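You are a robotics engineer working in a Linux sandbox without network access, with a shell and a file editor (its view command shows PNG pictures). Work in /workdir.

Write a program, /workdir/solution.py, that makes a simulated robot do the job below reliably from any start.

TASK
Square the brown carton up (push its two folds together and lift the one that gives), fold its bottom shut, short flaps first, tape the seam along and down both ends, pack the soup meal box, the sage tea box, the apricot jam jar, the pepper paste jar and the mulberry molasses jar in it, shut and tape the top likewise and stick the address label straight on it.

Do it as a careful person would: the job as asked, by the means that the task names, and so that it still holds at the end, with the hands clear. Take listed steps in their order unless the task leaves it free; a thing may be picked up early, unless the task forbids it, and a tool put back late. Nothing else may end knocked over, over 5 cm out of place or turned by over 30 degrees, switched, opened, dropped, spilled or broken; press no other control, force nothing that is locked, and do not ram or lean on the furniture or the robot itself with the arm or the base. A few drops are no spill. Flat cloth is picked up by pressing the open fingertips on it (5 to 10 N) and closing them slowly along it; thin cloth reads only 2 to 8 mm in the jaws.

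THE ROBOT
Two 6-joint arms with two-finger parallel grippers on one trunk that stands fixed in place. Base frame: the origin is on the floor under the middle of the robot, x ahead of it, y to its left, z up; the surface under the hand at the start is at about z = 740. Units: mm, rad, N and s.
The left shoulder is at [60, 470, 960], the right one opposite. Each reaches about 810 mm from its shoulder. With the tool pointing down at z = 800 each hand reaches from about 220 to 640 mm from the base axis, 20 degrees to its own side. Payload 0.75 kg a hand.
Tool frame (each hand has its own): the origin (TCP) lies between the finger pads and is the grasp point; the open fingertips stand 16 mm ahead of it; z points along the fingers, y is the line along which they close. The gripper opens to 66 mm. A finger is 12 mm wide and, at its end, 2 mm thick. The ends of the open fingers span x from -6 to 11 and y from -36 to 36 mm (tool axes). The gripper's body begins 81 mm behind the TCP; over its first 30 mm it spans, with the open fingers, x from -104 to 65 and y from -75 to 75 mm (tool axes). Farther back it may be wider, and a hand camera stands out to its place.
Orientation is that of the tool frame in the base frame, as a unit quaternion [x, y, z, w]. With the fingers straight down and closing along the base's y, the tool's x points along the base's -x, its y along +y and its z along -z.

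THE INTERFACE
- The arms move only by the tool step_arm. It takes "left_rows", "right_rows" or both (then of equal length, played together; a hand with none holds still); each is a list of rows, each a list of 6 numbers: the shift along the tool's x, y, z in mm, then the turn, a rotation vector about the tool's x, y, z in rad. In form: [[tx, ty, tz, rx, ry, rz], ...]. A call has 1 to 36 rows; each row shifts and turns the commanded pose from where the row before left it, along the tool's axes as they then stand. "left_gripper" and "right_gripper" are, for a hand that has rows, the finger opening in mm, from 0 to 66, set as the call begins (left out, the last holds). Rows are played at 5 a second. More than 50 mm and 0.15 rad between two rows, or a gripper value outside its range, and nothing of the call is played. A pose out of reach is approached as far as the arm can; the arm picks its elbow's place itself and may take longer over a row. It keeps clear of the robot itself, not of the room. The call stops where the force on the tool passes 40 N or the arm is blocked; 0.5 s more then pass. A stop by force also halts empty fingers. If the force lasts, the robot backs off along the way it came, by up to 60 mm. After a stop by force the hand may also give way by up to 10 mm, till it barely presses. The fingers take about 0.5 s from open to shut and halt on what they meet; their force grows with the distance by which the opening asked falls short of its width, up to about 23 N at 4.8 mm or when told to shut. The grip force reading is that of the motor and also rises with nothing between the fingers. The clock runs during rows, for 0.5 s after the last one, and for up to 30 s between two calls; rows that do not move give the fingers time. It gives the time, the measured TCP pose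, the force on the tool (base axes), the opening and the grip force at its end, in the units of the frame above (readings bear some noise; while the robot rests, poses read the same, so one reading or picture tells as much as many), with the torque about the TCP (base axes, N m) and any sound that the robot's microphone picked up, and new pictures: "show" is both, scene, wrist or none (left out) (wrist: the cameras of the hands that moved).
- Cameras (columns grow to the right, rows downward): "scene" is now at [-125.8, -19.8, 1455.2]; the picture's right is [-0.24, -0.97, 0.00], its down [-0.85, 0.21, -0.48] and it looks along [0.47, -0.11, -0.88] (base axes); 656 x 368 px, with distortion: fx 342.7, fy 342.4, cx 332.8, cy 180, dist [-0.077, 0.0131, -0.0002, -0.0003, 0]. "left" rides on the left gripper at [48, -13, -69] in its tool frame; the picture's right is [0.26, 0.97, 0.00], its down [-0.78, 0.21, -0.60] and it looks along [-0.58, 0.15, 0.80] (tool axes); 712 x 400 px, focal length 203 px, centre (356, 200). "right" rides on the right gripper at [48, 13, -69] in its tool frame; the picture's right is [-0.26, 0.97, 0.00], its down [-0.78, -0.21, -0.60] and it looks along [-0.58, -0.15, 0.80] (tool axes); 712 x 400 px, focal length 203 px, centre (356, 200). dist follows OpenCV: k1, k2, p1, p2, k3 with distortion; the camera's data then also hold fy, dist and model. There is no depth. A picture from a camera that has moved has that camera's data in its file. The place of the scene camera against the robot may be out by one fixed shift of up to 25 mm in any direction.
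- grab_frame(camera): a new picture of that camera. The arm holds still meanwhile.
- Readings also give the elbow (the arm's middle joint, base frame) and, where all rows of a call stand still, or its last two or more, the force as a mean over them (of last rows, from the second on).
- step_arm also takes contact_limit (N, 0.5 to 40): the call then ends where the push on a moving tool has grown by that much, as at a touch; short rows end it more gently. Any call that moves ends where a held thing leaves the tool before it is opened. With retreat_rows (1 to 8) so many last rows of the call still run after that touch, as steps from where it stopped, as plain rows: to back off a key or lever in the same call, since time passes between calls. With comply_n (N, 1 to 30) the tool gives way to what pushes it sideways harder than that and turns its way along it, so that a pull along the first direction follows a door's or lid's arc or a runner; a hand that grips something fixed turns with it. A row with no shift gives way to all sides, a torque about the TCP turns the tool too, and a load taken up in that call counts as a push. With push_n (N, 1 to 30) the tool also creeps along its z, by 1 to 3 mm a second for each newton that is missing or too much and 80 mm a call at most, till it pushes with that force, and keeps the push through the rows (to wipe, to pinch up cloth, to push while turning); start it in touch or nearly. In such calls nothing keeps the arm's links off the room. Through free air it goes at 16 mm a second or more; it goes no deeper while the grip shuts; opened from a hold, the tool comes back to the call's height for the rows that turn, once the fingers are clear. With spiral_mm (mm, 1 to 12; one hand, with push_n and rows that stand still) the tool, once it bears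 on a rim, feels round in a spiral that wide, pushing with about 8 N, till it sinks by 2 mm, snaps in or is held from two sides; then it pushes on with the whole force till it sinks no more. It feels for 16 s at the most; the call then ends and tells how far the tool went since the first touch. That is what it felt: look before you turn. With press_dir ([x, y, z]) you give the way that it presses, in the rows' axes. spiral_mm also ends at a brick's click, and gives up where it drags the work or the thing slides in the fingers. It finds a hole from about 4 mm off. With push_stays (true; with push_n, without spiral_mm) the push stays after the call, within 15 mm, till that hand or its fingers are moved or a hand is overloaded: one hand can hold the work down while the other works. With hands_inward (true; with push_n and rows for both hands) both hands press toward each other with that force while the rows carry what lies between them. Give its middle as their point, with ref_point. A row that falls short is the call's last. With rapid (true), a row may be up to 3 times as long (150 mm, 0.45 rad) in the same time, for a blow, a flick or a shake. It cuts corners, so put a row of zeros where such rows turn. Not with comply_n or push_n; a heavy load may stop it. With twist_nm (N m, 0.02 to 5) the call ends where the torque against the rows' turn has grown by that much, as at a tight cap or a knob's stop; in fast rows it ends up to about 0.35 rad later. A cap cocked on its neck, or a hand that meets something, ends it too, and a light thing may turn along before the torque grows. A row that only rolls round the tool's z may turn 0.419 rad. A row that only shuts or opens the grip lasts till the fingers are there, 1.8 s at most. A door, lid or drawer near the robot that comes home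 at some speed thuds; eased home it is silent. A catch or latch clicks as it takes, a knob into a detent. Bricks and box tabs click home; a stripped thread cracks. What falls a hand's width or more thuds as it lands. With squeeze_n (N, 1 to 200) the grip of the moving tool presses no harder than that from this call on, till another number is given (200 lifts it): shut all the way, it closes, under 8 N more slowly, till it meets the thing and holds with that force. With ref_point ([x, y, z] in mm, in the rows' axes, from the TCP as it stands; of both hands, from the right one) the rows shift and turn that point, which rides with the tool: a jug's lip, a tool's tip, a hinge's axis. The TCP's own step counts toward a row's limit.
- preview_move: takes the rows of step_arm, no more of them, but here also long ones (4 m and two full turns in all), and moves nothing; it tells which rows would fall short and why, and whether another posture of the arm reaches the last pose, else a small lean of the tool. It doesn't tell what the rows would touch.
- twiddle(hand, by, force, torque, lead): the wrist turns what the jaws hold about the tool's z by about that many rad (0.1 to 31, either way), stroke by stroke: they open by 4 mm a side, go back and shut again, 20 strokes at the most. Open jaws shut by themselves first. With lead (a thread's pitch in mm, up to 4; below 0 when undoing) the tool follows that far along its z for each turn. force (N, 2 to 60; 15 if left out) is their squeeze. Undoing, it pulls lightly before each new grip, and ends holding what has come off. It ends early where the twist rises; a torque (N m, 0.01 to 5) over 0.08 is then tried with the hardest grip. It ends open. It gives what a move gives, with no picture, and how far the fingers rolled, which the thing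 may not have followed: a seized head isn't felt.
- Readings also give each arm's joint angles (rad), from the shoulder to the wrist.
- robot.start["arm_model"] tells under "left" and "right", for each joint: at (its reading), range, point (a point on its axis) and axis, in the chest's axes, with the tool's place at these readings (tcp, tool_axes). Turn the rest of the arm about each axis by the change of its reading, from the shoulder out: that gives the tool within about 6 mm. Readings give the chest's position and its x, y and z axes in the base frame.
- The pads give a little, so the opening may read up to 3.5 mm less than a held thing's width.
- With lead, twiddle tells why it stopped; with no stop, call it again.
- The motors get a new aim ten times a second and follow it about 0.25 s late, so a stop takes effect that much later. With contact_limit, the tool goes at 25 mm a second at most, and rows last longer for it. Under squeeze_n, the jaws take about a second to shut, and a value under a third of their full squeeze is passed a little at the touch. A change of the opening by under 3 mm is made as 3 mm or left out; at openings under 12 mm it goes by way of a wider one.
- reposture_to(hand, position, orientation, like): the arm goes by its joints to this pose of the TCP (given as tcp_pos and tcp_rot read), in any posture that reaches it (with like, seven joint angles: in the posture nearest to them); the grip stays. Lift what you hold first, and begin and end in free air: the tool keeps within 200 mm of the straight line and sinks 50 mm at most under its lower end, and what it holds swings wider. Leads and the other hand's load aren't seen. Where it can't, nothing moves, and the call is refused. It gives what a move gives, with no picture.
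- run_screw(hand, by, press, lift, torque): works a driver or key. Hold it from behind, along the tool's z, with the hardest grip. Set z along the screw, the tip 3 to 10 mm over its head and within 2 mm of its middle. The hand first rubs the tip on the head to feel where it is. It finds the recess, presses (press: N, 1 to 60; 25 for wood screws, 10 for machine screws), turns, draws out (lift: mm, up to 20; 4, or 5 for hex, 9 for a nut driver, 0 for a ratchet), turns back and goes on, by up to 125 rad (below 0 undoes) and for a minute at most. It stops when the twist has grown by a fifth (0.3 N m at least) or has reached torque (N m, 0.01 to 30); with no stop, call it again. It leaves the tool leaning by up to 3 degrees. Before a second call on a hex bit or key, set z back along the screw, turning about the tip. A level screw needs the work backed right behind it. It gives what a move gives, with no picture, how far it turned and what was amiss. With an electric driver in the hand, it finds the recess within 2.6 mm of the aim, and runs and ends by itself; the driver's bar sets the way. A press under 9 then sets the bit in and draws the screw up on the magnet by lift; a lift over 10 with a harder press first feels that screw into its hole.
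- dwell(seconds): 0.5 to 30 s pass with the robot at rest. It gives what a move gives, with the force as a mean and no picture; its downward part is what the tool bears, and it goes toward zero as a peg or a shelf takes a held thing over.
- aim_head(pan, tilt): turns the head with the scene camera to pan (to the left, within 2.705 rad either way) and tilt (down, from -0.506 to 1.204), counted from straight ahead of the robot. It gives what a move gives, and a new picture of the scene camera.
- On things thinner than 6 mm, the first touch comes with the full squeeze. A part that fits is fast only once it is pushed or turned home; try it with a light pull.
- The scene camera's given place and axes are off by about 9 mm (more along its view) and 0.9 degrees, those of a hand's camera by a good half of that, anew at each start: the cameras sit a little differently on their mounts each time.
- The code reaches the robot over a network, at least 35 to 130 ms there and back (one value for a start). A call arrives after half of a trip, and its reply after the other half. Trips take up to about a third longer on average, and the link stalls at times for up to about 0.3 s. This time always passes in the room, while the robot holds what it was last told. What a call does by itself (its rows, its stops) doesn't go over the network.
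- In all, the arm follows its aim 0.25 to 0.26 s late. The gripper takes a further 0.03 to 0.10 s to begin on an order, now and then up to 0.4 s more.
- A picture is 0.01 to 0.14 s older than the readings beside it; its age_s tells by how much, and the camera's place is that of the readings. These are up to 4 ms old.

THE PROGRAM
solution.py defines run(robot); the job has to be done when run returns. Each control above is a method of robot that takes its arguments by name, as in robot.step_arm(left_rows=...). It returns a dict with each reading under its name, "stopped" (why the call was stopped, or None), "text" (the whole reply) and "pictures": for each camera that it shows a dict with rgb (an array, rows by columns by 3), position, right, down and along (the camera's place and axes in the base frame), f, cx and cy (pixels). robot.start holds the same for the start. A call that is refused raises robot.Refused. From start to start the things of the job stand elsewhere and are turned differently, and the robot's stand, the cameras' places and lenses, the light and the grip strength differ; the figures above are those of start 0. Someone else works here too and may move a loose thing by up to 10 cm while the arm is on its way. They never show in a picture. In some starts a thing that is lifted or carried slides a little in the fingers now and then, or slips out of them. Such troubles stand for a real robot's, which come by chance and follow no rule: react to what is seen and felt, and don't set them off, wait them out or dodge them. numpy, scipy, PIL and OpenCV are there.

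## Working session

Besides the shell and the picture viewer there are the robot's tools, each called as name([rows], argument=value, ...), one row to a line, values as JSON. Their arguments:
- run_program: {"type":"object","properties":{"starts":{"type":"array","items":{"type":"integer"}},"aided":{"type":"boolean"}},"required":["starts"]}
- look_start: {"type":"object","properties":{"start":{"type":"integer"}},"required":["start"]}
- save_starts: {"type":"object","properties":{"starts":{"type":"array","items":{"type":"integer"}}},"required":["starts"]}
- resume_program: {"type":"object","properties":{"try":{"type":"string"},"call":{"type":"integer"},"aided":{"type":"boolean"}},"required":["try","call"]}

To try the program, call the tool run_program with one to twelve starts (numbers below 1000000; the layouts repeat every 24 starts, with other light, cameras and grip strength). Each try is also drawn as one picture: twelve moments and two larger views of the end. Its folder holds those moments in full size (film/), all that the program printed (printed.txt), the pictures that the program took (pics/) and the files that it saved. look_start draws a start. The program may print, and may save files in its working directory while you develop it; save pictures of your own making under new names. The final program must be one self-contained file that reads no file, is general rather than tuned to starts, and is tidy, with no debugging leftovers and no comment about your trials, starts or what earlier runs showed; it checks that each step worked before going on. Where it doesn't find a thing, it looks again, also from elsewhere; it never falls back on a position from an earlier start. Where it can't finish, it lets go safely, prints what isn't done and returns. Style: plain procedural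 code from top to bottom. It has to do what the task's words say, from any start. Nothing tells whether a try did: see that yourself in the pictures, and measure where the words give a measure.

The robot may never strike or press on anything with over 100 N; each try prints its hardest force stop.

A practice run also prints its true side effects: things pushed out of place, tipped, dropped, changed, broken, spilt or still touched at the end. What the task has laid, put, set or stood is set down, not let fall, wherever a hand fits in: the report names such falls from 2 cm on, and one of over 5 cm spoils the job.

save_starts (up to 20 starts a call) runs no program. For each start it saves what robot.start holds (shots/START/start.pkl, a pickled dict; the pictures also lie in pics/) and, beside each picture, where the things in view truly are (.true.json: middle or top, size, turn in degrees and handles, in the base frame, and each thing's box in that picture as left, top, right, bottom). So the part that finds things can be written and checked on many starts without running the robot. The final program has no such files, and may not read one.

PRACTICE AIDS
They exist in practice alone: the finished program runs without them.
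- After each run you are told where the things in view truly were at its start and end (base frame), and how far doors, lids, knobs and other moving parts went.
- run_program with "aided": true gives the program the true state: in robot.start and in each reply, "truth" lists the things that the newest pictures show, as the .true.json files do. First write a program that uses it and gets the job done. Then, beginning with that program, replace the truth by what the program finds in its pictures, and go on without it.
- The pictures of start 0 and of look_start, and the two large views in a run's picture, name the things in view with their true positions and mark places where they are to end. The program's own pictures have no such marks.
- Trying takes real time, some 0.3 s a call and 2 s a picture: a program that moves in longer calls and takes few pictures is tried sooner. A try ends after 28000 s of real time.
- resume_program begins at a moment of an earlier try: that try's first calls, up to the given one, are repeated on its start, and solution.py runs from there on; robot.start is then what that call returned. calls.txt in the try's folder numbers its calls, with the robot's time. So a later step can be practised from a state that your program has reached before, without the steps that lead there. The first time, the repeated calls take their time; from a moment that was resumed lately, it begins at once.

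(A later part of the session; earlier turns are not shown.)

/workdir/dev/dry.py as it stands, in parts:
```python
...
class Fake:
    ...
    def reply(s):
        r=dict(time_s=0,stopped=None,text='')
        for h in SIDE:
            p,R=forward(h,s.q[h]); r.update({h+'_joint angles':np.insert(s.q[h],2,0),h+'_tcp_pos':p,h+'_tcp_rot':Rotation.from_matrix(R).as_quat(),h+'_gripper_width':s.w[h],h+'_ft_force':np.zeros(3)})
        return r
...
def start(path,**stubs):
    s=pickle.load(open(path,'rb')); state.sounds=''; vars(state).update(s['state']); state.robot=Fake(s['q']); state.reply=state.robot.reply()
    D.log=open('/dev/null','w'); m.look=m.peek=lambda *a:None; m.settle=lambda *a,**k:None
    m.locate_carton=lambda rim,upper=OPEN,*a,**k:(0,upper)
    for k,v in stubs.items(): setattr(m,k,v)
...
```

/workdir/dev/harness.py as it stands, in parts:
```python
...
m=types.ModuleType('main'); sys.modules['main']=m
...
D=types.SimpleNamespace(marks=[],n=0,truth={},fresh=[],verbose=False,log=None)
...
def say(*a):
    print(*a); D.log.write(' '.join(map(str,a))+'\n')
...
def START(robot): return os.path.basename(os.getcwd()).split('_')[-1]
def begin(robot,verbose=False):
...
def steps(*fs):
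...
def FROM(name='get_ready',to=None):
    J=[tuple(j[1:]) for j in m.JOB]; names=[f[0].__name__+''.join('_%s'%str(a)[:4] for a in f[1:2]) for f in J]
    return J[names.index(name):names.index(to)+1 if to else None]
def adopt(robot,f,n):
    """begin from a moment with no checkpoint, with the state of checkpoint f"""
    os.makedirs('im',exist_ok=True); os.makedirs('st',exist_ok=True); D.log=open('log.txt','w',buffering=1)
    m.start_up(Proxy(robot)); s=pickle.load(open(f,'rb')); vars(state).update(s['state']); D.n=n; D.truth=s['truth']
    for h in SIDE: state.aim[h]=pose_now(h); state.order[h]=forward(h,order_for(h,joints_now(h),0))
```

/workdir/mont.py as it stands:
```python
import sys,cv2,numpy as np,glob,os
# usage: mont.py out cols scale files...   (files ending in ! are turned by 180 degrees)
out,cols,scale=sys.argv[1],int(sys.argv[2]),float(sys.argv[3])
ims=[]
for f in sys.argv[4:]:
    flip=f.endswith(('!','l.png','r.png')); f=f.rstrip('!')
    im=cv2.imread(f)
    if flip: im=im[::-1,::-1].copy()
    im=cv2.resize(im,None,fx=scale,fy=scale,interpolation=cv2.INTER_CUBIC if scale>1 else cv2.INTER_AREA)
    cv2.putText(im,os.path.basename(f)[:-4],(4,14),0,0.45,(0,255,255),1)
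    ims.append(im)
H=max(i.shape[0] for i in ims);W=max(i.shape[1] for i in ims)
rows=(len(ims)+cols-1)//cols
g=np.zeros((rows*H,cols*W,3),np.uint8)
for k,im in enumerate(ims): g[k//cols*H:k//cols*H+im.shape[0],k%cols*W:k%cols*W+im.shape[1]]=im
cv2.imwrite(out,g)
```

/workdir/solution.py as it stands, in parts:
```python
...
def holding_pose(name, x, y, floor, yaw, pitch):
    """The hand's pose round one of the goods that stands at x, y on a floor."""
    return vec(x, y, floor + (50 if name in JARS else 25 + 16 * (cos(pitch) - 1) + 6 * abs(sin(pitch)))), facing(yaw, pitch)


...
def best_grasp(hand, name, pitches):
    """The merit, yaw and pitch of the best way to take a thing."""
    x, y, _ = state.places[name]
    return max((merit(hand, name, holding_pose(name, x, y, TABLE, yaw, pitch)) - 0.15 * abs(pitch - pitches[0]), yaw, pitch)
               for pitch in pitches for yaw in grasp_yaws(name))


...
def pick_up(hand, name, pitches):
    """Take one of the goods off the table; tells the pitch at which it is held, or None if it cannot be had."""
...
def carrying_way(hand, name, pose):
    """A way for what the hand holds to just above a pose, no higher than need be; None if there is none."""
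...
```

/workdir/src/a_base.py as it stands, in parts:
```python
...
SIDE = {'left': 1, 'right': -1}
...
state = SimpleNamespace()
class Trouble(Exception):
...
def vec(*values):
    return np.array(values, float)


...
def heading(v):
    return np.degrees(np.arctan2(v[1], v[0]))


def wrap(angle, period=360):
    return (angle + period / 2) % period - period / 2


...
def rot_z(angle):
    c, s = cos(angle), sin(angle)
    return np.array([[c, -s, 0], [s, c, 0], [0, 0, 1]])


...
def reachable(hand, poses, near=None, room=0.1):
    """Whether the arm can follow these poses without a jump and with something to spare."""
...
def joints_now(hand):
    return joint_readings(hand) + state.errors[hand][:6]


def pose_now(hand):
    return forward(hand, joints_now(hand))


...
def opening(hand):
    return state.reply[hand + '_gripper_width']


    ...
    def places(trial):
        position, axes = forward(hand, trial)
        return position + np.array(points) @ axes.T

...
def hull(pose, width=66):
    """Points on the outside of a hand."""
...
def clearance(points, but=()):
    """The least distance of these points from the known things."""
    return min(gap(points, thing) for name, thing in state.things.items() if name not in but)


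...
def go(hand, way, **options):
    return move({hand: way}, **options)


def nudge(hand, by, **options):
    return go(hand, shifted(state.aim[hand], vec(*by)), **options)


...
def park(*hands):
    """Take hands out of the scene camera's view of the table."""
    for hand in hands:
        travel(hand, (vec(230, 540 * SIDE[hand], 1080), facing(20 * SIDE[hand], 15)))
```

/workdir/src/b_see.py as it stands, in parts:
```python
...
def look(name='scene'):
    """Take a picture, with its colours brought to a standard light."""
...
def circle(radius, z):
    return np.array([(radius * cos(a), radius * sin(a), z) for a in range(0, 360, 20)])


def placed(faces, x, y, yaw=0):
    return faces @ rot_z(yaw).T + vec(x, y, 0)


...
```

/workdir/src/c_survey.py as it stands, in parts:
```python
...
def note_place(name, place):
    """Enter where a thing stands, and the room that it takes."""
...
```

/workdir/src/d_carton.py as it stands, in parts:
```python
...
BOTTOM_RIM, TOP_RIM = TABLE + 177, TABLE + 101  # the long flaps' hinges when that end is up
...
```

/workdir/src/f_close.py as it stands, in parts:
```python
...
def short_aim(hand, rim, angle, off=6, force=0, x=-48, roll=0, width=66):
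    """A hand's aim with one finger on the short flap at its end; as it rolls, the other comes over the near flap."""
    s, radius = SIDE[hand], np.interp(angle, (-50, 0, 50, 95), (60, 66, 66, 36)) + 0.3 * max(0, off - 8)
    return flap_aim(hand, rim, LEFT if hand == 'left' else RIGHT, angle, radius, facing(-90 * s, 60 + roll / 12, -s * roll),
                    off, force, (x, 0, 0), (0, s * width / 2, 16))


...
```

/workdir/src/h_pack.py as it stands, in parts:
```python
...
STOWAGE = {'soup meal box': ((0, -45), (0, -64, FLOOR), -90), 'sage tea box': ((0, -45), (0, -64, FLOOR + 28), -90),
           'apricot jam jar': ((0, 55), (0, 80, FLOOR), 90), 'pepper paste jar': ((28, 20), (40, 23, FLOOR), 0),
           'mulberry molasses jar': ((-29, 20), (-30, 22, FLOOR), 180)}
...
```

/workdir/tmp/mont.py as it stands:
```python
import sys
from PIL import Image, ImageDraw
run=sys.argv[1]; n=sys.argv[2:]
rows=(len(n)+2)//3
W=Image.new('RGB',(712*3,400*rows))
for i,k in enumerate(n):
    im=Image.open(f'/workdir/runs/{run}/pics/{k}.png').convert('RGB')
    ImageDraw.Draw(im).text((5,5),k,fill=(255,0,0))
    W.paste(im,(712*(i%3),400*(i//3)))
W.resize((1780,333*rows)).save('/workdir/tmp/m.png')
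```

```bash
cd /workdir; cat dev/dry.py | head -60; cat tmp/fzp.py; cat tmp/fzrun
```

```text
"""development only: runs motion code on an ideal robot from a checkpoint, to catch reach errors"""
from harness import *
import harness
class Fake:
    class Refused(Exception): pass
    def __init__(s,q): s.q={'left':q[:6].copy(),'right':q[6:].copy()}; s.w={'left':66,'right':66}; s.n=0; s.worst={}
    def reply(s):
        r=dict(time_s=0,stopped=None,text='')
        for h in SIDE:
            p,R=forward(h,s.q[h]); r.update({h+'_joint angles':np.insert(s.q[h],2,0),h+'_tcp_pos':p,h+'_tcp_rot':Rotation.from_matrix(R).as_quat(),h+'_gripper_width':s.w[h],h+'_ft_force':np.zeros(3)})
        return r
    def see(s,h):
        who=[x.name for x in traceback.extract_stack() if '/src/' in x.filename][0]
        q=s.q[h]+state.errors[h][:6]; P=forward(h,q); k=(who,h); w=s.worst.setdefault(k,[0,9,999,''])
        w[:2]=max(w[0],np.linalg.norm(P[0]-HAND*P[1][:,2]-shoulder(h))),min(w[1],joint_room(s.q[h]))
        H=hull(P,s.w[h])
        for n,t in [*state.things.items(),('table',block((500,0),0,(900,900),TABLE))]:
            d=np.maximum(beside(H,t),H[:,2]-t.top)
            if n not in ('carton',*getattr(D,'but',())) and d.min()<w[2]: w[2:]=d.min(),'%s@%s'%(n[:5],H[d.argmin()].round().astype(int))
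    def step_arm(s,**k):
        s.n+=1
        for h in SIDE:
            if h+'_gripper' in k: s.w[h]=max(k[h+'_gripper'],s.held.get(h,0)) if hasattr(s,'held') else k[h+'_gripper']
            p,R=state.order[h]
            for r in k.get(h+'_rows',[]):
                assert np.linalg.norm(r[:3])<=50 and np.linalg.norm(r[3:])<=0.15,('row too long',r)
                p,R=p+R@r[:3],R@matrix_of(r[3:]); q=inverse(h,(p,R),s.q[h])
                if q is None: print('order out of reach',h,p); continue
                s.q[h]=q; s.see(h)
        return s.reply()
    def reposture_to(s,hand,like,**k): s.n+=1; s.q[hand]=np.delete(like,2); s.see(hand); return s.reply()
    def __getattr__(s,n):
        if n=='held': raise AttributeError
        return lambda **k:s.reply()
def start(path,**stubs):
    s=pickle.load(open(path,'rb')); state.sounds=''; vars(state).update(s['state']); state.robot=Fake(s['q']); state.reply=state.robot.reply()
    D.log=open('/dev/null','w'); m.look=m.peek=lambda *a:None; m.settle=lambda *a,**k:None
    m.locate_carton=lambda rim,upper=OPEN,*a,**k:(0,upper)
    for k,v in stubs.items(): setattr(m,k,v)
def run(*fs):
    for f in fs:
        f,*a=f if isinstance(f,tuple) else (f,)
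        try: f(*a)
        except Exception as e: print('FAILED',f.__name__,repr(e),[(x.name,x.lineno) for x in traceback.extract_tb(e.__traceback__)][1:]); break
    print(state.robot.n,'calls',' | '.join('%s %s reach %.0f room %.2f clear %.0f %s'%(*k,*w) for k,w in state.robot.worst.items())); state.robot.worst={}
import sys,glob,random; sys.path.insert(0,'/workdir/dev')
from dry import *
src=open('/workdir/tmp/fz.py').read()
exec(src[src.index('cks={}'):src.index('for seed in')])
for seed in range(int(sys.argv[1]),int(sys.argv[2])):
    rnd=random.Random(seed); lay=rnd.choice(sorted(cks)+[12,14,16]*4); log=[]
    start(cks[lay],close_look=lambda h,n:state.places[n].copy(),is_holding=lambda *a:True,review_goods=lambda:None,is_packed=lambda n:True)
    n='soup meal box'; p=state.places[n].copy()
    for _ in range(3000):
        a,d=rnd.uniform(0,360),rnd.uniform(35,100); q=p+vec(d*cos(a),d*sin(a),rnd.uniform(-25,25)); R=ring(n,q)
        if R[:,0].min()>state.table_front+5 and min(beside(R,t).min() for t in other_things(n))>-2 and min(beside(R,state.things[k]).min() for k in('label','leaflet','flat carton'))<15: break
    else: continue
    note_place(n,q)
    if not hasattr(m,'_sg'): m._sg=m.shift_good; m._db=m.push_box
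    def sg(h,n): a=state.places[n].round(); m._sg(h,n); log.append('%s:%s'%(h[0],n[:4]))
    def db(n,h): a=state.places[n].round(); r=m._db(n,h); log.append('push%d:%s %s>%s'%(r,n[:4],a.astype(int),state.places[n][:2].round().astype(int))); return r
    m.shift_good=sg; m.push_box=db
    try: m.clear_goods(); ok='ok'
    except Trouble as e: ok='FAIL %s'%e
    print(seed,'lay',lay,ok,len(log),sum('push1' in l for l in log),' '.join(dict.fromkeys(log)) if ok!='ok' else '',state.places['label'].round() if ok!='ok' else '',flush=True)
#!/bin/bash
(timeout 550 python3 tmp/$1 $2 $(($2+$3)) > tmp/fz0.txt 2>&1 &  timeout 550 python3 tmp/$1 $(($2+$3)) $(($2+2*$3)) > tmp/fz1.txt 2>&1; wait); cat tmp/fz0.txt tmp/fz1.txt | cut -c1-330 | awk '$4=="ok"{n++; if($6>0)p++; next}{print $0}END{print n" ok "p}'
```

```bash
cd /workdir; sed -n 1,14p tmp/fz.py; ls -d runs/*_start14 runs/*_start38 runs/*_start62 runs/*_start86 | tail; for d in $(ls -d runs/*_start14 runs/*_start38 runs/*_start62| tail -4); do echo $d; grep -c . $d/log.txt; grep '^==' $d/log.txt | tr '\n' ' ' | cut -c1-900; echo; done
```

```text
import sys,glob,random; sys.path.insert(0,'/workdir/dev')
from dry import *
# abstract fuzz of clear_goods + pack with one thing moved
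cks={}
for r in sorted(glob.glob('/workdir/runs/14[1-9]_*')+glob.glob('/workdir/runs/15*')+glob.glob('/workdir/runs/17[04]*')):
    try: n=int(re.search(r'== survey: call (\d+)',open(r+'/log.txt').read()).group(1))
    except Exception: continue
    s=pickle.load(open(r+'/st/%04d.pkl'%n,'rb'))
    if 'table_left' in s['state']: cks[int(r.split('start')[1])%24]=r+'/st/%04d.pkl'%n
def ring(n,p):
    w,l,_=GOODS[n]; return placed(circle(26,0) if n in JARS else np.array([(x*w/2,y*l/2,0) for x in np.linspace(-1,1,5) for y in np.linspace(-1,1,7)]),*p)
for seed in range(int(sys.argv[1]),int(sys.argv[2])):
    rnd=random.Random(seed); lay=rnd.choice(sorted(cks)+[12,14,16]*6); t0=time.time(); log=[]; count=[0]; when=rnd.randrange(1,9)
    def close(hand,name):
runs/173_start14
runs/174_start14
runs/175_start14
runs/176_start14
runs/176_start38
runs/177_start14
runs/177_start38
runs/181_start62
runs/194_start86
runs/176_start38
447
== get_ready: call 3 == calibrate: call 48 == survey: call 49 == failed: call 279 

runs/177_start14
1258
== get_ready: call 3 == calibrate: call 48 == survey: call 49 == clear_goods: call 176 == square_up: call 228 == stand_bottom_up: call 240 == fold_shut: call 281 == tape: call 441 == turn_over: call 459 == stand_top_up: call 471 == spread_flaps: call 493 == pack: call 514 == pack: call 533 == pack: call 554 == pack: call 575 == pack: call 595 == slide_carton: call 602 == fold_shut: call 655 == tape: call 721 == failed: call 745 

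runs/177_start38
1169
== get_ready: call 3 == calibrate: call 48 == survey: call 49 == clear_goods: call 178 == square_up: call 229 == stand_bottom_up: call 241 == fold_shut: call 282 == tape: call 348 == turn_over: call 366 == stand_top_up: call 378 == spread_flaps: call 400 == pack: call 419 == pack: call 442 == pack: call 462 == pack: call 486 == pack: call 506 == slide_carton: call 513 == fold_shut: call 566 == tape: call 632 == stick_label: call 694 

runs/181_start62
grep: runs/181_start62/log.txt: No such file or directory
grep: runs/181_start62/log.txt: No such file or directory
```

```bash
cd /workdir; cat > tmp/c86.py <<'E'
import sys,glob,random; sys.path.insert(0,'/workdir/dev')
from dry import *
start('/workdir/runs/177_start38/st/0442.pkl',close_look=lambda h,n:state.places[n].copy(),is_holding=lambda *a:True,review_goods=lambda:None,is_packed=lambda n:True)
print(state.carton,{k:(v.middle[:2].round(),v.yaw,v.half,v.top) for k,v in state.things.items()},state.table_left)
note_place('apricot jam jar',(578,201,0)); note_place('pepper paste jar',(576,277,0)); note_place('mulberry molasses jar',(496,280,0))
n='apricot jam jar'
for x in (560,570,578,585):
  for y in (190,201,215):
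    note_place(n,(x,y,0))
    w,yaw,pitch=best_grasp('left',n,[5])
    m.park('left')
    p=m.pick_up('left',n,[5])
    if p is None: print(x,y,'none',w); continue
    entry,(xx,yy,fl),yw=STOWAGE[n]
    pose=holding_pose(n,*placed(vec(entry[0],entry[1]+15,TOP_RIM),*state.carton),state.carton[2]+yw,5)
    way=carrying_way('left',n,pose)
    print(x,y,round(w),yaw,joints_now('left').round(2),way is not None)
    if way is None:
        s=pose_now('left'); turn=wrap(heading(pose[1][:,1])-heading(s[1][:,1])); load=circle(28,-50)
        for whole in (turn,turn-360*np.sign(turn)):
          for height in range(90,220,15):
            way=[(vec(*(s[0]+part*(pose[0]-s[0]))[:2],s[0][2]+min(height,220+300*part)),rot_z(part*whole)@s[1]) for part in np.linspace(0,1,25)]
            way[-1]=way[-1][0],pose[1]
            print('   ',round(whole),height,way[-1][0][2]>pose[0][2]+25,reachable('left',way,joints_now('left'),0.03),round(min(clearance(np.vstack([hull(st,52),st[0]+load]),[n]) for st in way)), [k for k in range(1,26) if not reachable('left',way[:k],joints_now('left'),0.03)][:1])
        sys.exit()
E
python3 tmp/c86.py
```

```text
[347.8 -26.9   2.5] {'stand': (array([100.,   0.]), 0, array([100., 700.]), 835), 'leaflet': (array([ 750., -478.]), np.float64(0.0), array([ 70., 165.]), 970), 'label': (array([596., -26.]), np.float64(15.027723430192315), array([72., 60.]), 816), 'apricot jam jar': (array([580., 209.]), np.float64(0.0), array([26., 26.]), 801), 'pepper paste jar': (array([580., 284.]), np.float64(0.0), array([26., 26.]), 801), 'mulberry molasses jar': (array([500., 284.]), np.float64(90.0), array([26., 26.]), 801), 'carton': (array([349., -26.]), np.float64(2.482643295642303), array([135.1, 172.1]), np.float64(893.6096784461107)), 'tape gun': (array([ 472., -654.]),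 np.float64(10.922307404069011), array([155.,  63.]), 798)} 346
560 190 20 -105 [ 0.5  1.   0.9  0.1  1.2 -1.4] True
560 201 21 -90 [ 0.5  0.9  1.   0.1  1.2 -1.1] True
560 215 18 90 [ 0.5  1.   0.9 -0.1  1.3  2.1] True
570 190 21 -75 [ 0.5  1.   0.9  0.1  1.2 -0.9] True
570 201 21 -90 [ 0.5  1.   0.9  0.1  1.2 -1.1] True
570 215 18 90 [ 0.5  1.   0.8 -0.1  1.4  2.1] True
578 190 21 -75 [ 0.5  1.   0.8  0.1  1.2 -0.9] True
578 201 21 -90 [ 0.5  1.   0.8  0.1  1.3 -1.1] True
578 215 18 -90 [ 0.4  1.   0.9  0.1  1.2 -1.2] True
585 190 18 -60 [ 0.5  1.   0.8  0.1  1.2 -0.6] True
585 201 21 -75 [ 0.5  1.   0.8  0.1  1.3 -0.9] True
585 215 19 -75 [ 0.4  1.   0.9  0.1  1.2 -0.9] True
```

```bash
cd /workdir; cat > solution.py <<'E'
import sys; sys.path.insert(0,'/workdir/dev')
from harness import *
def run(robot):
    begin(robot); D.peek=False
    steps(*FROM('get_ready','pack_apri' if START(robot)=='start86' else 'fold_shut_917')); say(*D.marks)
E
python3 -c "
import sys; sys.path.insert(0,'/workdir/dev')
from harness import *
print(len(FROM('get_ready','pack_apri')),len(FROM('get_ready','fold_shut_917')))"; sed -n 160,200p runs/194_start94/calls.txt; python3 tmp/mont.py 194_start94 $(ls runs/194_start94/pics | grep png | tail -4 | sed 's/.png//')
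```

```text
14 7
160 306.6 s step_arm
161 308.0 s step_arm
162 310.0 s reposture_to
163 310.2 s grab_frame
164 313.0 s reposture_to
165 314.9 s step_arm
166 317.3 s reposture_to
167 318.7 s step_arm
168 325.4 s step_arm
169 329.8 s step_arm
170 331.9 s step_arm
171 333.8 s step_arm
172 335.7 s step_arm
173 337.4 s step_arm
174 338.9 s step_arm
175 340.8 s step_arm
176 342.4 s step_arm
177 344.1 s step_arm
178 345.4 s step_arm
179 347.0 s step_arm
180 348.9 s step_arm
181 350.1 s step_arm
182 352.2 s step_arm
183 354.2 s step_arm
184 356.4 s step_arm
185 358.5 s step_arm
```

run_program(starts=[86,94], aided=true)

```text
start 86: the program ran to its end; ended at 837 s after 425 calls; force stops 0; side effects: none; picture: runs/195_start86/film.png
truly, at the start (base frame, mm): brown carton middle [438.0, -266.0, 742.0], turned -70.0 degrees; soup meal box middle [443.0, -70.0, 754.0], turned -4.0 degrees; brown carton inside top [396.0, -281.0, 818.0], turned -70.0 degrees; sage tea box middle [420.0, 81.0, 753.0], turned 11.0 degrees; apricot jam jar middle [321.0, -96.0, 770.0], turned -81.0 degrees; pepper paste jar middle [320.0, 182.0, 770.0], turned 177.0 degrees; mulberry molasses jar middle [325.0, -11.0, 770.0], turned -1.0 degrees; address label middle [582.0, -34.0, 815.0], turned -75.0 degrees; brown carton left bottom flap middle [346.0, -261.0, 748.0], turned to 0.0 degrees (shut 90.0, open 0.0); brown carton front bottom flap middle [354.0, -296.0, 742.0], turned to 0.0 degrees (shut 90.0, open 0.0); brown carton left wall middle [426.0, -233.0, 748.0], turned to 2.0 degrees (shut 90.0, open 0.0); label feeder middle [607.0, -27.0, 777.0], turned -75.0 degrees; brown carton back bottom flap middle [405.0, -437.0, 751.0], turned to 0.0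 degrees (shut 90.0, open 0.0); brown carton back wall middle [489.0, -406.0, 751.0], turned to 178.0 degrees (shut 90.0, open 0.0); brown carton left top flap middle [506.0, -204.0, 748.0], turned to 0.0 degrees (shut 90.0, open 0.0); brown carton front top flap middle [521.0, -235.0, 742.0], turned to 0.0 degrees (shut 90.0, open 0.0)
truly, at the end (base frame, mm): brown carton middle [421.0, -22.0, 792.0], turned -88.0 degrees; soup meal box middle [344.0, -91.0, 761.0], turned -178.0 degrees; brown carton inside top [344.0, -25.0, 748.0], turned -88.0 degrees; sage tea box middle [345.0, -92.0, 788.0], turned 2.0 degrees; apricot jam jar middle [341.0, 55.0, 778.0], turned 71.0 degrees; pepper paste jar middle [576.0, 276.0, 770.0], turned 132.0 degrees; mulberry molasses jar middle [497.0, 278.0, 770.0], turned 75.0 degrees; address label middle [582.0, -34.0, 815.0], turned -75.0 degrees; red tape gun middle [471.0, -660.0, 769.0], turned 9.0 degrees; brown carton right top flap middle [349.0, -167.0, 863.0], turned to -51.1 degrees (shut 90.0, open 0.0)
truly, parts that move: brown carton left bottom flap turns from 90 (shut) to 0 (open) degrees: 0 at the start, 0 to 107.1 on the way, 89.8 at the end; brown carton front bottom flap turns from 90 (shut) to 0 (open) degrees: 0 at the start, 0 to 90.3 on the way, 90.1 at the end; brown carton left wall turns from 90 (shut) to 0 (open) degrees: 2 at the start, 2 to 135.1 on the way, 89.6 at the end; brown carton back bottom flap turns from 90 (shut) to 0 (open) degrees: 0 at the start, -16.6 to 90.3 on the way, 90 at the end; brown carton back wall turns from 90 (shut) to 0 (open) degrees: 178 at the start, 45 to 178 on the way, 90.4 at the end; brown carton left top flap turns from 90 (shut) to 0 (open) degrees: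 0 at the start, -104.2 to 0 on the way, -51.8 at the end; brown carton front top flap turns from 90 (shut) to 0 (open) degrees: 0 at the start, -95.9 to 2.9 on the way, -47.6 at the end; brown carton back top flap turns from 90 (shut) to 0 (open) degrees: 0 at the start, -96.3 to 5.9 on the way, -47.7 at the end
#236 fold_short_flaps.both l[ 318 -112  941] F[-2  2  1] w35 r[ 321 -273  940] F[-1 -1  3] w36 STOP stopped in row 4 (left hand): the held thing left the tool; the comman
get_ready 3 calibrate 48 survey 49 clear_goods 151 square_up 219 stand_bottom_up 228 fold_shut 263 tape 329 turn_over 343 stand_top_up 352 spread_flaps 370 pack 388 pack 406 pack 425

start 94: the program ran to its end; ended at 422 s after 198 calls; force stops 0; side effects: none; picture: runs/195_start94/film.png
truly, at the start (base frame, mm): brown carton middle [405.0, -170.0, 742.0], turned -88.0 degrees; soup meal box middle [458.0, 21.0, 754.0], turned -102.0 degrees; brown carton inside top [361.0, -172.0, 818.0], turned -88.0 degrees; sage tea box middle [413.0, 133.0, 753.0], turned -87.0 degrees; apricot jam jar middle [359.0, 46.0, 770.0], turned 60.0 degrees; pepper paste jar middle [481.0, 221.0, 770.0], turned -142.0 degrees; mulberry molasses jar middle [320.0, 155.0, 770.0], turned 24.0 degrees; address label middle [581.0, 79.0, 815.0], turned -82.0 degrees; brown carton left bottom flap middle [319.0, -138.0, 748.0], turned to 0.0 degrees (shut 90.0, open 0.0); brown carton left wall middle [404.0, -135.0, 748.0], turned to 2.0 degrees (shut 90.0, open 0.0); brown carton front bottom flap middle [317.0, -173.0, 742.0], turned to 0.0 degrees (shut 90.0, open 0.0); brown carton back wall middle [411.0, -320.0, 751.0], turned to 178.0 degrees (shut 90.0, open 0.0);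 brown carton back bottom flap middle [322.0, -323.0, 751.0], turned to 0.0 degrees (shut 90.0, open 0.0); brown carton left top flap middle [489.0, -132.0, 748.0], turned to 0.0 degrees (shut 90.0, open 0.0); brown carton front top flap middle [494.0, -167.0, 742.0], turned to 0.0 degrees (shut 90.0, open 0.0); brown carton back top flap middle [500.0, -316.0, 751.0], turned to 0.0 degrees (shut 90.0, open 0.0)
truly, at the end (base frame, mm): brown carton middle [279.0, -198.0, 866.0], turned -89.0 degrees; soup meal box middle [303.0, 388.0, 754.0], turned 179.0 degrees; sage tea box middle [403.0, 356.0, 753.0], turned -31.0 degrees; apricot jam jar middle [584.0, 384.0, 770.0], turned 26.0 degrees; pepper paste jar middle [481.0, 221.0, 770.0], turned -142.0 degrees; mulberry molasses jar middle [504.0, 385.0, 770.0], turned 70.0 degrees; address label middle [581.0, 79.0, 815.0], turned -82.0 degrees; brown carton right wall middle [357.0, -310.0, 866.0], turned to 89.3 degrees (shut 90.0, open 0.0); brown carton right bottom flap middle [357.0, -271.0, 915.0], turned to 87.6 degrees (shut 90.0, open 0.0); brown carton front bottom flap middle [309.0, -197.0, 941.0], turned to 52.2 degrees (shut 90.0, open 0.0); brown carton right top flap middle [357.0, -310.0, 782.0], turned to -0.0 degrees (shut 90.0, open 0.0); red tape gun middle [464.0, -556.0, 769.0], turned 10.0 degrees; brown carton back bottom flap middle [402.0, -198.0, 941.0], turned to 52.1 degrees (shut 90.0, open 0.0)
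truly, parts that move: brown carton left bottom flap turns from 90 (shut) to 0 (open) degrees: 0 at the start, 0 to 109.7 on the way, 87.6 at the end; brown carton left wall turns from 90 (shut) to 0 (open) degrees: 2 at the start, 2 to 135.1 on the way, 89.3 at the end; brown carton front bottom flap turns from 90 (shut) to 0 (open) degrees: 0 at the start, 0 to 90.3 on the way, 52.2 at the end; brown carton back wall turns from 90 (shut) to 0 (open) degrees: 178 at the start, 45 to 178 on the way, 90.7 at the end; brown carton back bottom flap turns from 90 (shut) to 0 (open) degrees: 0 at the start, -16.4 to 90.3 on the way, 52.1 at the end; brown carton left top flap turns from 90 (shut) to 0 (open) degrees: 0 at the start, 0 to 0 on the way, -0 at the end; brown carton front top flap turns from 90 (shut) to 0 (open) degrees: 0 at the start, -2.3 to 3.4 on the way, -2.2 at the end; brown carton back top flap turns from 90 (shut) to 0 (open) degrees: 0 at the start, 0 to 4.6 on the way, 1.7 at the end
#171 fold_short_flaps.both l[ 311 -113  935] F[ 1 -1  1] w26 r[ 318 -278  936] F[-2 -1  3] w26 STOP stopped in row 4 (right hand): the held thing left the tool; the comma
#172 fold_short_flaps.both l[ 312 -113  935] F[0 0 2] w26 r[ 319 -279  935] F[-2 -1  2] w26 STOP stopped in row 6 (right hand): the held thing left the tool; the comma
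get_ready 3 calibrate 48 survey 49 clear_goods 114 square_up 153 stand_bottom_up 162 fold_shut 198
```

```bash
cd /workdir; awk '$1>=440 {printf "%s:%s:%s ", $1,$2,substr($4,1,4)}' runs/194_start86/calls.txt; echo; cat runs/194_start86/pics/530_left.json; python3 tmp/mont.py 194_start86 549_left 564_scene 568_left 582_scene 586_left 599_scene 603_left 619_left 638_left; sed -n '/== pack: call 406/,$p' runs/195_start86/log.txt | head -50
```

```text
440:857.5:step 441:859.8:repo 442:859.9:grab 443:860.2:grab 444:860.3:grab 445:863.1:repo 446:864.6:step 447:865.7:dwel 448:865.7:grab 449:867.0:step 450:868.0:step 451:870.2:step 452:872.1:step 453:873.8:step 454:875.7:step 455:876.5:repo 456:877.5:dwel 457:877.6:grab 458:878.7:step 459:879.7:dwel 460:879.8:grab 461:882.3:repo 462:883.1:repo 463:883.1:grab 464:884.2:repo 465:887.2:repo 466:888.3:dwel 467:888.4:grab 468:889.4:step 469:890.5:dwel 470:890.5:grab 471:892.0:step 472:892.9:step 473:893.9:step 474:894.8:step 475:895.8:step 476:898.0:step 477:899.6:step 478:906.7:step 479:909.5:step 480:910.7:step 481:912.2:step 482:913.6:step 483:915.4:step 484:917.8:repo 485:917.9:grab 486:920.6:repo 487:922.1:step 488:923.2:dwel 489:923.2:grab 490:924.5:step 491:925.5:step 492:927.6:step 493:929.2:step 494:935.1:step 495:935.8:step 496:936.8:step 497:937.7:step 498:938.7:step 499:939.8:step 500:941.4:step 501:942.9:step 502:944.6:step 503:947.2:repo 504:947.3:grab 505:950.2:repo 506:951.6:step 507:952.6:dwel 508:952.7:grab 509:954.0:step 510:954.9:step 511:955.9:step 512:956.8:step 513:959.0:step 514:960.5:step 515:966.4:step 516:967.1:step 517:968.1:step 518:969.2:step 519:970.8:step 520:972.1:step 521:973.9:step 522:976.5:repo 523:976.5:grab 524:979.5:repo 525:980.9:step 526:981.9:dwel 527:982.0:grab 528:983.3:step 529:984.2:step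 530:986.4:step 531:987.9:step 532:993.9:step 533:994.6:step 534:995.6:step 535:996.5:step 536:997.7:step 537:999.2:step 538:1000.6:step 539:1002.3:step 540:1004.9:repo 541:1005.0:grab 542:1007.9:repo 543:1009.7:step 544:1010.7:dwel 545:1010.8:grab 546:1012.0:step 547:1013.0:step 548:1015.4:step 549:1016.9:step 550:1022.8:step 551:1023.5:step 552:1024.5:step 553:1025.6:step 554:1027.2:step 555:1028.5:step 556:1030.3:step 557:1032.9:repo 558:1033.0:grab 559:1035.9:repo 560:1037.3:step 561:1038.3:dwel 562:1038.4:grab 563:1039.7:step 564:1040.6:step 565:1042.8:step 566:1044.3:step 567:1050.2:step 568:1051.0:step 569:1052.2:step 570:1053.8:step 571:1055.2:step 572:1057.0:step 573:1059.6:repo 574:1059.7:grab 575:1062.6:repo 576:1064.2:step 577:1065.2:dwel 578:1065.2:grab 579:1066.5:step 580:1067.5:step 581:1069.6:step 582:1071.2:step 583:1077.1:step 584:1077.8:step 585:1078.8:step 586:1079.7:step 587:1080.7:step 588:1081.8:step 589:1083.4:step 590:1084.7:step 591:1086.5:step 592:1089.1:repo 593:1089.1:grab 594:1092.1:repo 595:1093.6:step 596:1094.7:dwel 597:1094.7:grab 598:1096.0:step 599:1097.0:step 600:1099.2:step 601:1101.2:step 602:1107.1:step 603:1107.8:step 604:1108.8:step 605:1109.7:step 606:1110.7:step 607:1111.8:step 608:1113.4:step 609:1114.7:step 610:1116.5:step 611:1119.1:repo 612:1119.1:grab 613:1121.5:step 614:1123.9:step 
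{"position": [552.7, 248.9, 957.1], "right": [0.8861, 0.4567, -0.0791], "down": [0.3788, -0.615, 0.6916], "along": [0.2672, -0.6429, -0.7179], "f": 202.8, "cx": 356.0, "cy": 200.0, "age_s": 0.055}== pack: call 406
#407 travel.swing l[579 214 890] F[-13   5  -2] w62
#408 pick_up.set_grip l[579 214 889] F[-12   5  -1] w66
      lag [-1 -2  0]
#409 close_look.look
#410 close_look.look C[421, -22, 792] y-88 t90 bB90 bW90 fB90 fT-47 lB89 lT-51 lW89
#411 pack.pick_up l[580 208 834] F[ 2 -1  2] w66
      lag [ 0  0 -1]
#412 pack.pick_up l[579 207 827] F[2 0 2] w66
      lag [-1 -1 -1]
#413 pack.pick_up l[576 205 786] F[-9  5  2] w66
      lag [-4  1 -4]
#414 pick_up.set_grip l[577 205 787] F[2 1 3] w51
      lag [-3  0 -3]
#415 pack.stow l[420 100 967] F[ 6 -6 -2] w51
#416 pack.stow l[342  46 966] F[-6 10 -4] w51
      lag [-1 -1  0]
#417 pack.stow l[343  31 898] F[0 0 0] w51
      lag [ 0 -1 -1]
#418 pack.stow l[343  57 813] F[ 6 -9 -4] w51
      lag [0 0 0]
#419 pack.stow l[344  58 796] F[-2  1  3] w51
      lag [1 1 2]
#420 stow.set_grip l[343  58 794] F[1 1 2] w62
      lag [1 1 0]
#421 pack.stow l[342  45 943] F[ 0  1 -5] w62
      lag [-1 -2  2]
#422 travel.swing l[ 229  540 1081] F[3 1 4] w62
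#423 views_from_elsewhere.look C[421, -22, 792] y-88 t90 rT-51
      share 0.93
      carton [346. -23.   2.] skew 0 [-48. -49. -55. -47.] cerr [2.  1.8 0.4]
#424 is_packed.look C[421, -22, 792] y-88 t90 rT-51
#425 review_goods.look C[421, -22, 792] y-88 t90 rT-51
== pack: call 425
get_ready 3 calibrate 48 survey 49 clear_goods 151 square_up 219 stand_bottom_up 228 fold_shut 263 tape 329 turn_over 343 stand_top_up 352 spread_flaps 370 pack 388 pack 406 pack 425
```

```bash
cd /workdir; ls runs/194_start94/pics | grep png | tail -4; ls runs/194_start94/film; sed -n '/== stand_bottom_up/,$p' runs/195_start94/log.txt | cut -c1-170 | head -70; python3 - <<'E'
import cv2,numpy as np,glob
fs=sorted(glob.glob('/workdir/runs/194_start94/film/*'))[-2:]+sorted(glob.glob('/workdir/runs/194_start94/pics/*.png'))[-2:]
print(fs)
ims=[cv2.imread(f) for f in fs]; ims=[cv2.resize(i,(900,int(900*i.shape[0]/i.shape[1]))) for i in ims]
H=max(i.shape[0] for i in ims); ims=[np.pad(i,((0,H-i.shape[0]),(0,0),(0,0))) for i in ims]
cv2.imwrite('/workdir/tmp/m.png',np.vstack([np.hstack(ims[:2]),np.hstack(ims[2:])]))
E
```

```text
138_scene.png
160_scene.png
183_scene.png
194_scene.png
00_0s.png
01_17s.png
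02_39s.png
03_66s.png
04_89s.png
05_113s.png
06_128s.png
07_156s.png
08_187s.png
09_233s.png
10_305s.png
11_359s.png
== stand_bottom_up: call 162
#163 views_from_elsewhere.look C[275, -195, 866] y-90 t90 bB-2 rW88
      share 0.80
      carton [ 355. -195.    1.] skew -0 [-1.  2. -1. -2.] cerr [ 2.8 -0.2  0.6]
#164 travel.swing l[ 271  -29 1040] F[-3  5  0] w0
#165 fold_short_flaps.set_grip l[ 272  -30 1042] F[-2  3  1] w66
      lag [ 0 -1  2]
#166 travel.swing r[ 275 -369 1037] F[ 1 -1  1] w66
#167 fold_short_flaps.set_grip r[ 275 -368 1037] F[ 1 -1  2] w66
      lag [-1  1  0]
#168 fold_short_flaps.both l[ 267 -107  920] F[ 2 -7  4] w66 r[ 271 -285  924] F[0 2 6] w66
      lag [-4 -4  9] [-1  2  4]
#169 fold_short_flaps.both l[ 311 -115  947] F[-5  6  6] w49 r[ 315 -277  946] F[-3  0  6] w49
      lag [-3 -3 14] [1 0 5]
#170 fold_short_flaps.both l[ 311 -114  939] F[ 0 -3  8] w35 r[ 318 -277  939] F[-5  2  6] w35
      lag [-6 -5 13] [0 3 5]
#171 fold_short_flaps.both l[ 311 -113  935] F[ 1 -1  1] w26 r[ 318 -278  936] F[-2 -1  3] w26 STOP stopped in row 4 (right hand): the held thing left the tool; the comma
#172 fold_short_flaps.both l[ 312 -113  935] F[0 0 2] w26 r[ 319 -279  935] F[-2 -1  2] w26 STOP stopped in row 6 (right hand): the held thing left the tool; the comma
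#173 fold_short_flaps.both l[ 312 -113  936] F[ 0 -4  9] w26 r[ 319 -279  935] F[ 0  2 11] w26
      lag [-7 -6 14] [0 3 5]
      lag [-7 -6 14] [0 3 5]
      lag [-7 -6 14] [0 3 5]
#174 fold_shut.leave_short_flap r[ 321 -276  942] F[-1  0 -7] w40
      lag [0 2 0]
#175 fold_shut.leave_short_flap r[ 322 -274  948] F[ 0  0 -6] w55
      lag [0 2 0]
#176 leave_short_flap.nudge r[ 322 -335  951] F[-4  0  1] w54
      lag [0 0 0]
#177 leave_short_flap.set_grip r[ 322 -336  951] F[-4  1  1] w0
      lag [ 0 -1  0]
#178 leave_short_flap.nudge r[ 321 -375 1036] F[-1  1 -3] w0
      lag [ 0  0 -1]
#179 travel.swing r[ 475 -203 1053] F[-10  -2  -3] w0
#180 bend_long_flaps.set_grip r[ 475 -203 1053] F[-9 -2 -2] w0
      lag [ 0  1 -1]
#181 fold_shut.bend_long_flaps r[ 448 -205  988] F[11  3  1] w0
      lag [ 0 -1  1]
#182 fold_shut.bend_long_flaps r[ 391 -206  934] F[-2  1 20] w0
      lag [ 3  7 20]
#183 fold_shut.leave_short_flap l[ 313 -115  944] F[-2  2 -3] w40
      lag [-7 -2  2]
#184 fold_shut.leave_short_flap l[ 315 -117  950] F[ 0  2 -3] w54
      lag [-5 -2  2]
#185 leave_short_flap.nudge l[320 -55 950] F[ 3 -7 -3] w54
      lag [ 0  0 -1]
#186 leave_short_flap.set_grip l[318 -55 951] F[ 2 -5 -2] w0
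      lag [-2  0 -1]
#187 leave_short_flap.nudge l[ 318  -16 1034] F[ 3 -5 -2] w0
      lag [-2  0 -3]
#188 travel.swing l[ 259  -72 1097] F[-4  6 -2] w0
#189 travel.swing l[ 276 -146 1061] F[-1 11 -3] w0
#190 bend_long_flaps.set_grip l[ 277 -147 1061] F[-2 11 -4] w0
      lag [ 1  0 -1]
#191 fold_shut.bend_long_flaps l[ 291 -147  984] F[ 1 -1  2] w0
      lag [-1  0  0]
#192 fold_shut.bend_long_flaps l[ 319 -148  936] F[ 2 -4 12] w0
      lag [ 3 -5 22]
#193 fold_shut
#194 fold_shut.leave_long_flaps l[ 289 -146  998] F[ 1 -1 -4] w0 r[ 419 -204  998] F[-7 -2 -1] w0
      lag [0 0 0] [-1  0 -1]
#195 fold_shut.leave_long_flaps l[ 289 -145 1050] F[ 0 -1 -2] w0 r[ 420 -205 1051] F[ 1  0 -2] w0
      lag [0 1 1] [ 0 -1  2]
#196 travel.swing l[ 230  539 1081] F[3 0 3] w0
#197 travel.swing r[ 229 -540 1080] F[3 0 2] w0
#198 views_from_elsewhere.look C[279, -198, 866] y-89 t90 bB52 fB52 rB87
      share 0.93
      carton [ 361. -197.    1.] skew 0 [53. 88. 52. 88.] cerr [ 5.5 -0.3  0.1]
== fold_shut: call 198
get_ready 3 calibrate 48 survey 49 clear_goods 114 square_up 153 stand_bottom_up 162 fold_shut 198
['/workdir/runs/194_start94/film/10_305s.png', '/workdir/runs/194_start94/film/11_359s.png', '/workdir/runs/194_start94/pics/183_scene.png', '/workdir/runs/194_start94/pics/194_scene.png']
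```

View /workdir/tmp/m.png

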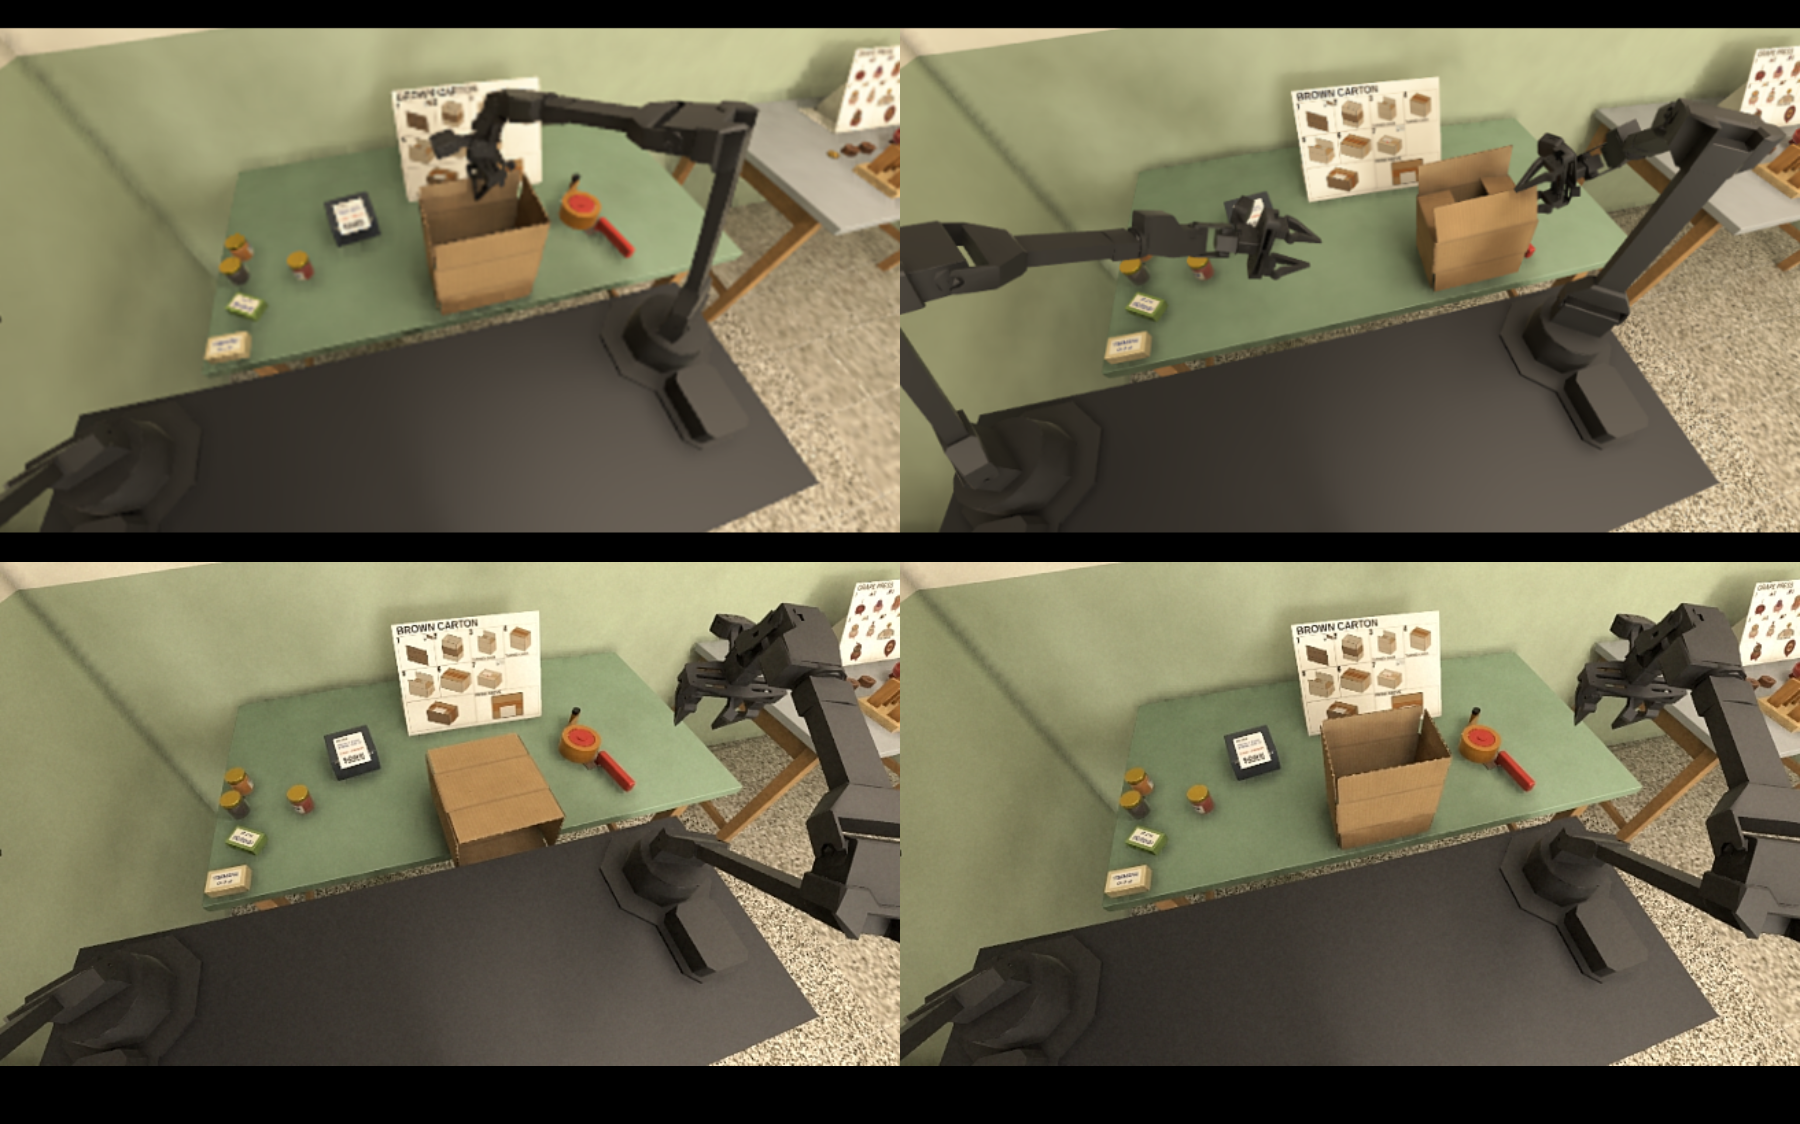

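```bash
cd /workdir; cat > solution.py <<'E'
import sys; sys.path.insert(0,'/workdir/dev')
from harness import *
def run(robot):
    adopt(robot,'/workdir/runs/195_start94/st/0162.pkl',171); D.verbose=True
    state.carton=vec(355,-195,1)
    for h in SIDE: say(h,pose_now(h)[0].round(),state.reply[h+'_ft_force'],opening(h))
    look(); look('right'); look('left')
    rim=BOTTOM_RIM; hand='right'
    for width in (40, 54):
        go(hand, short_aim(hand, rim, 95, 7, 0, -34, 90, width), grip=width, step=5, wait=2); look(); look('right')
    for k in range(3):
        nudge(hand, (0, -20, 1), step=12); look(); look('right')
E
```

```text
(no output)
```

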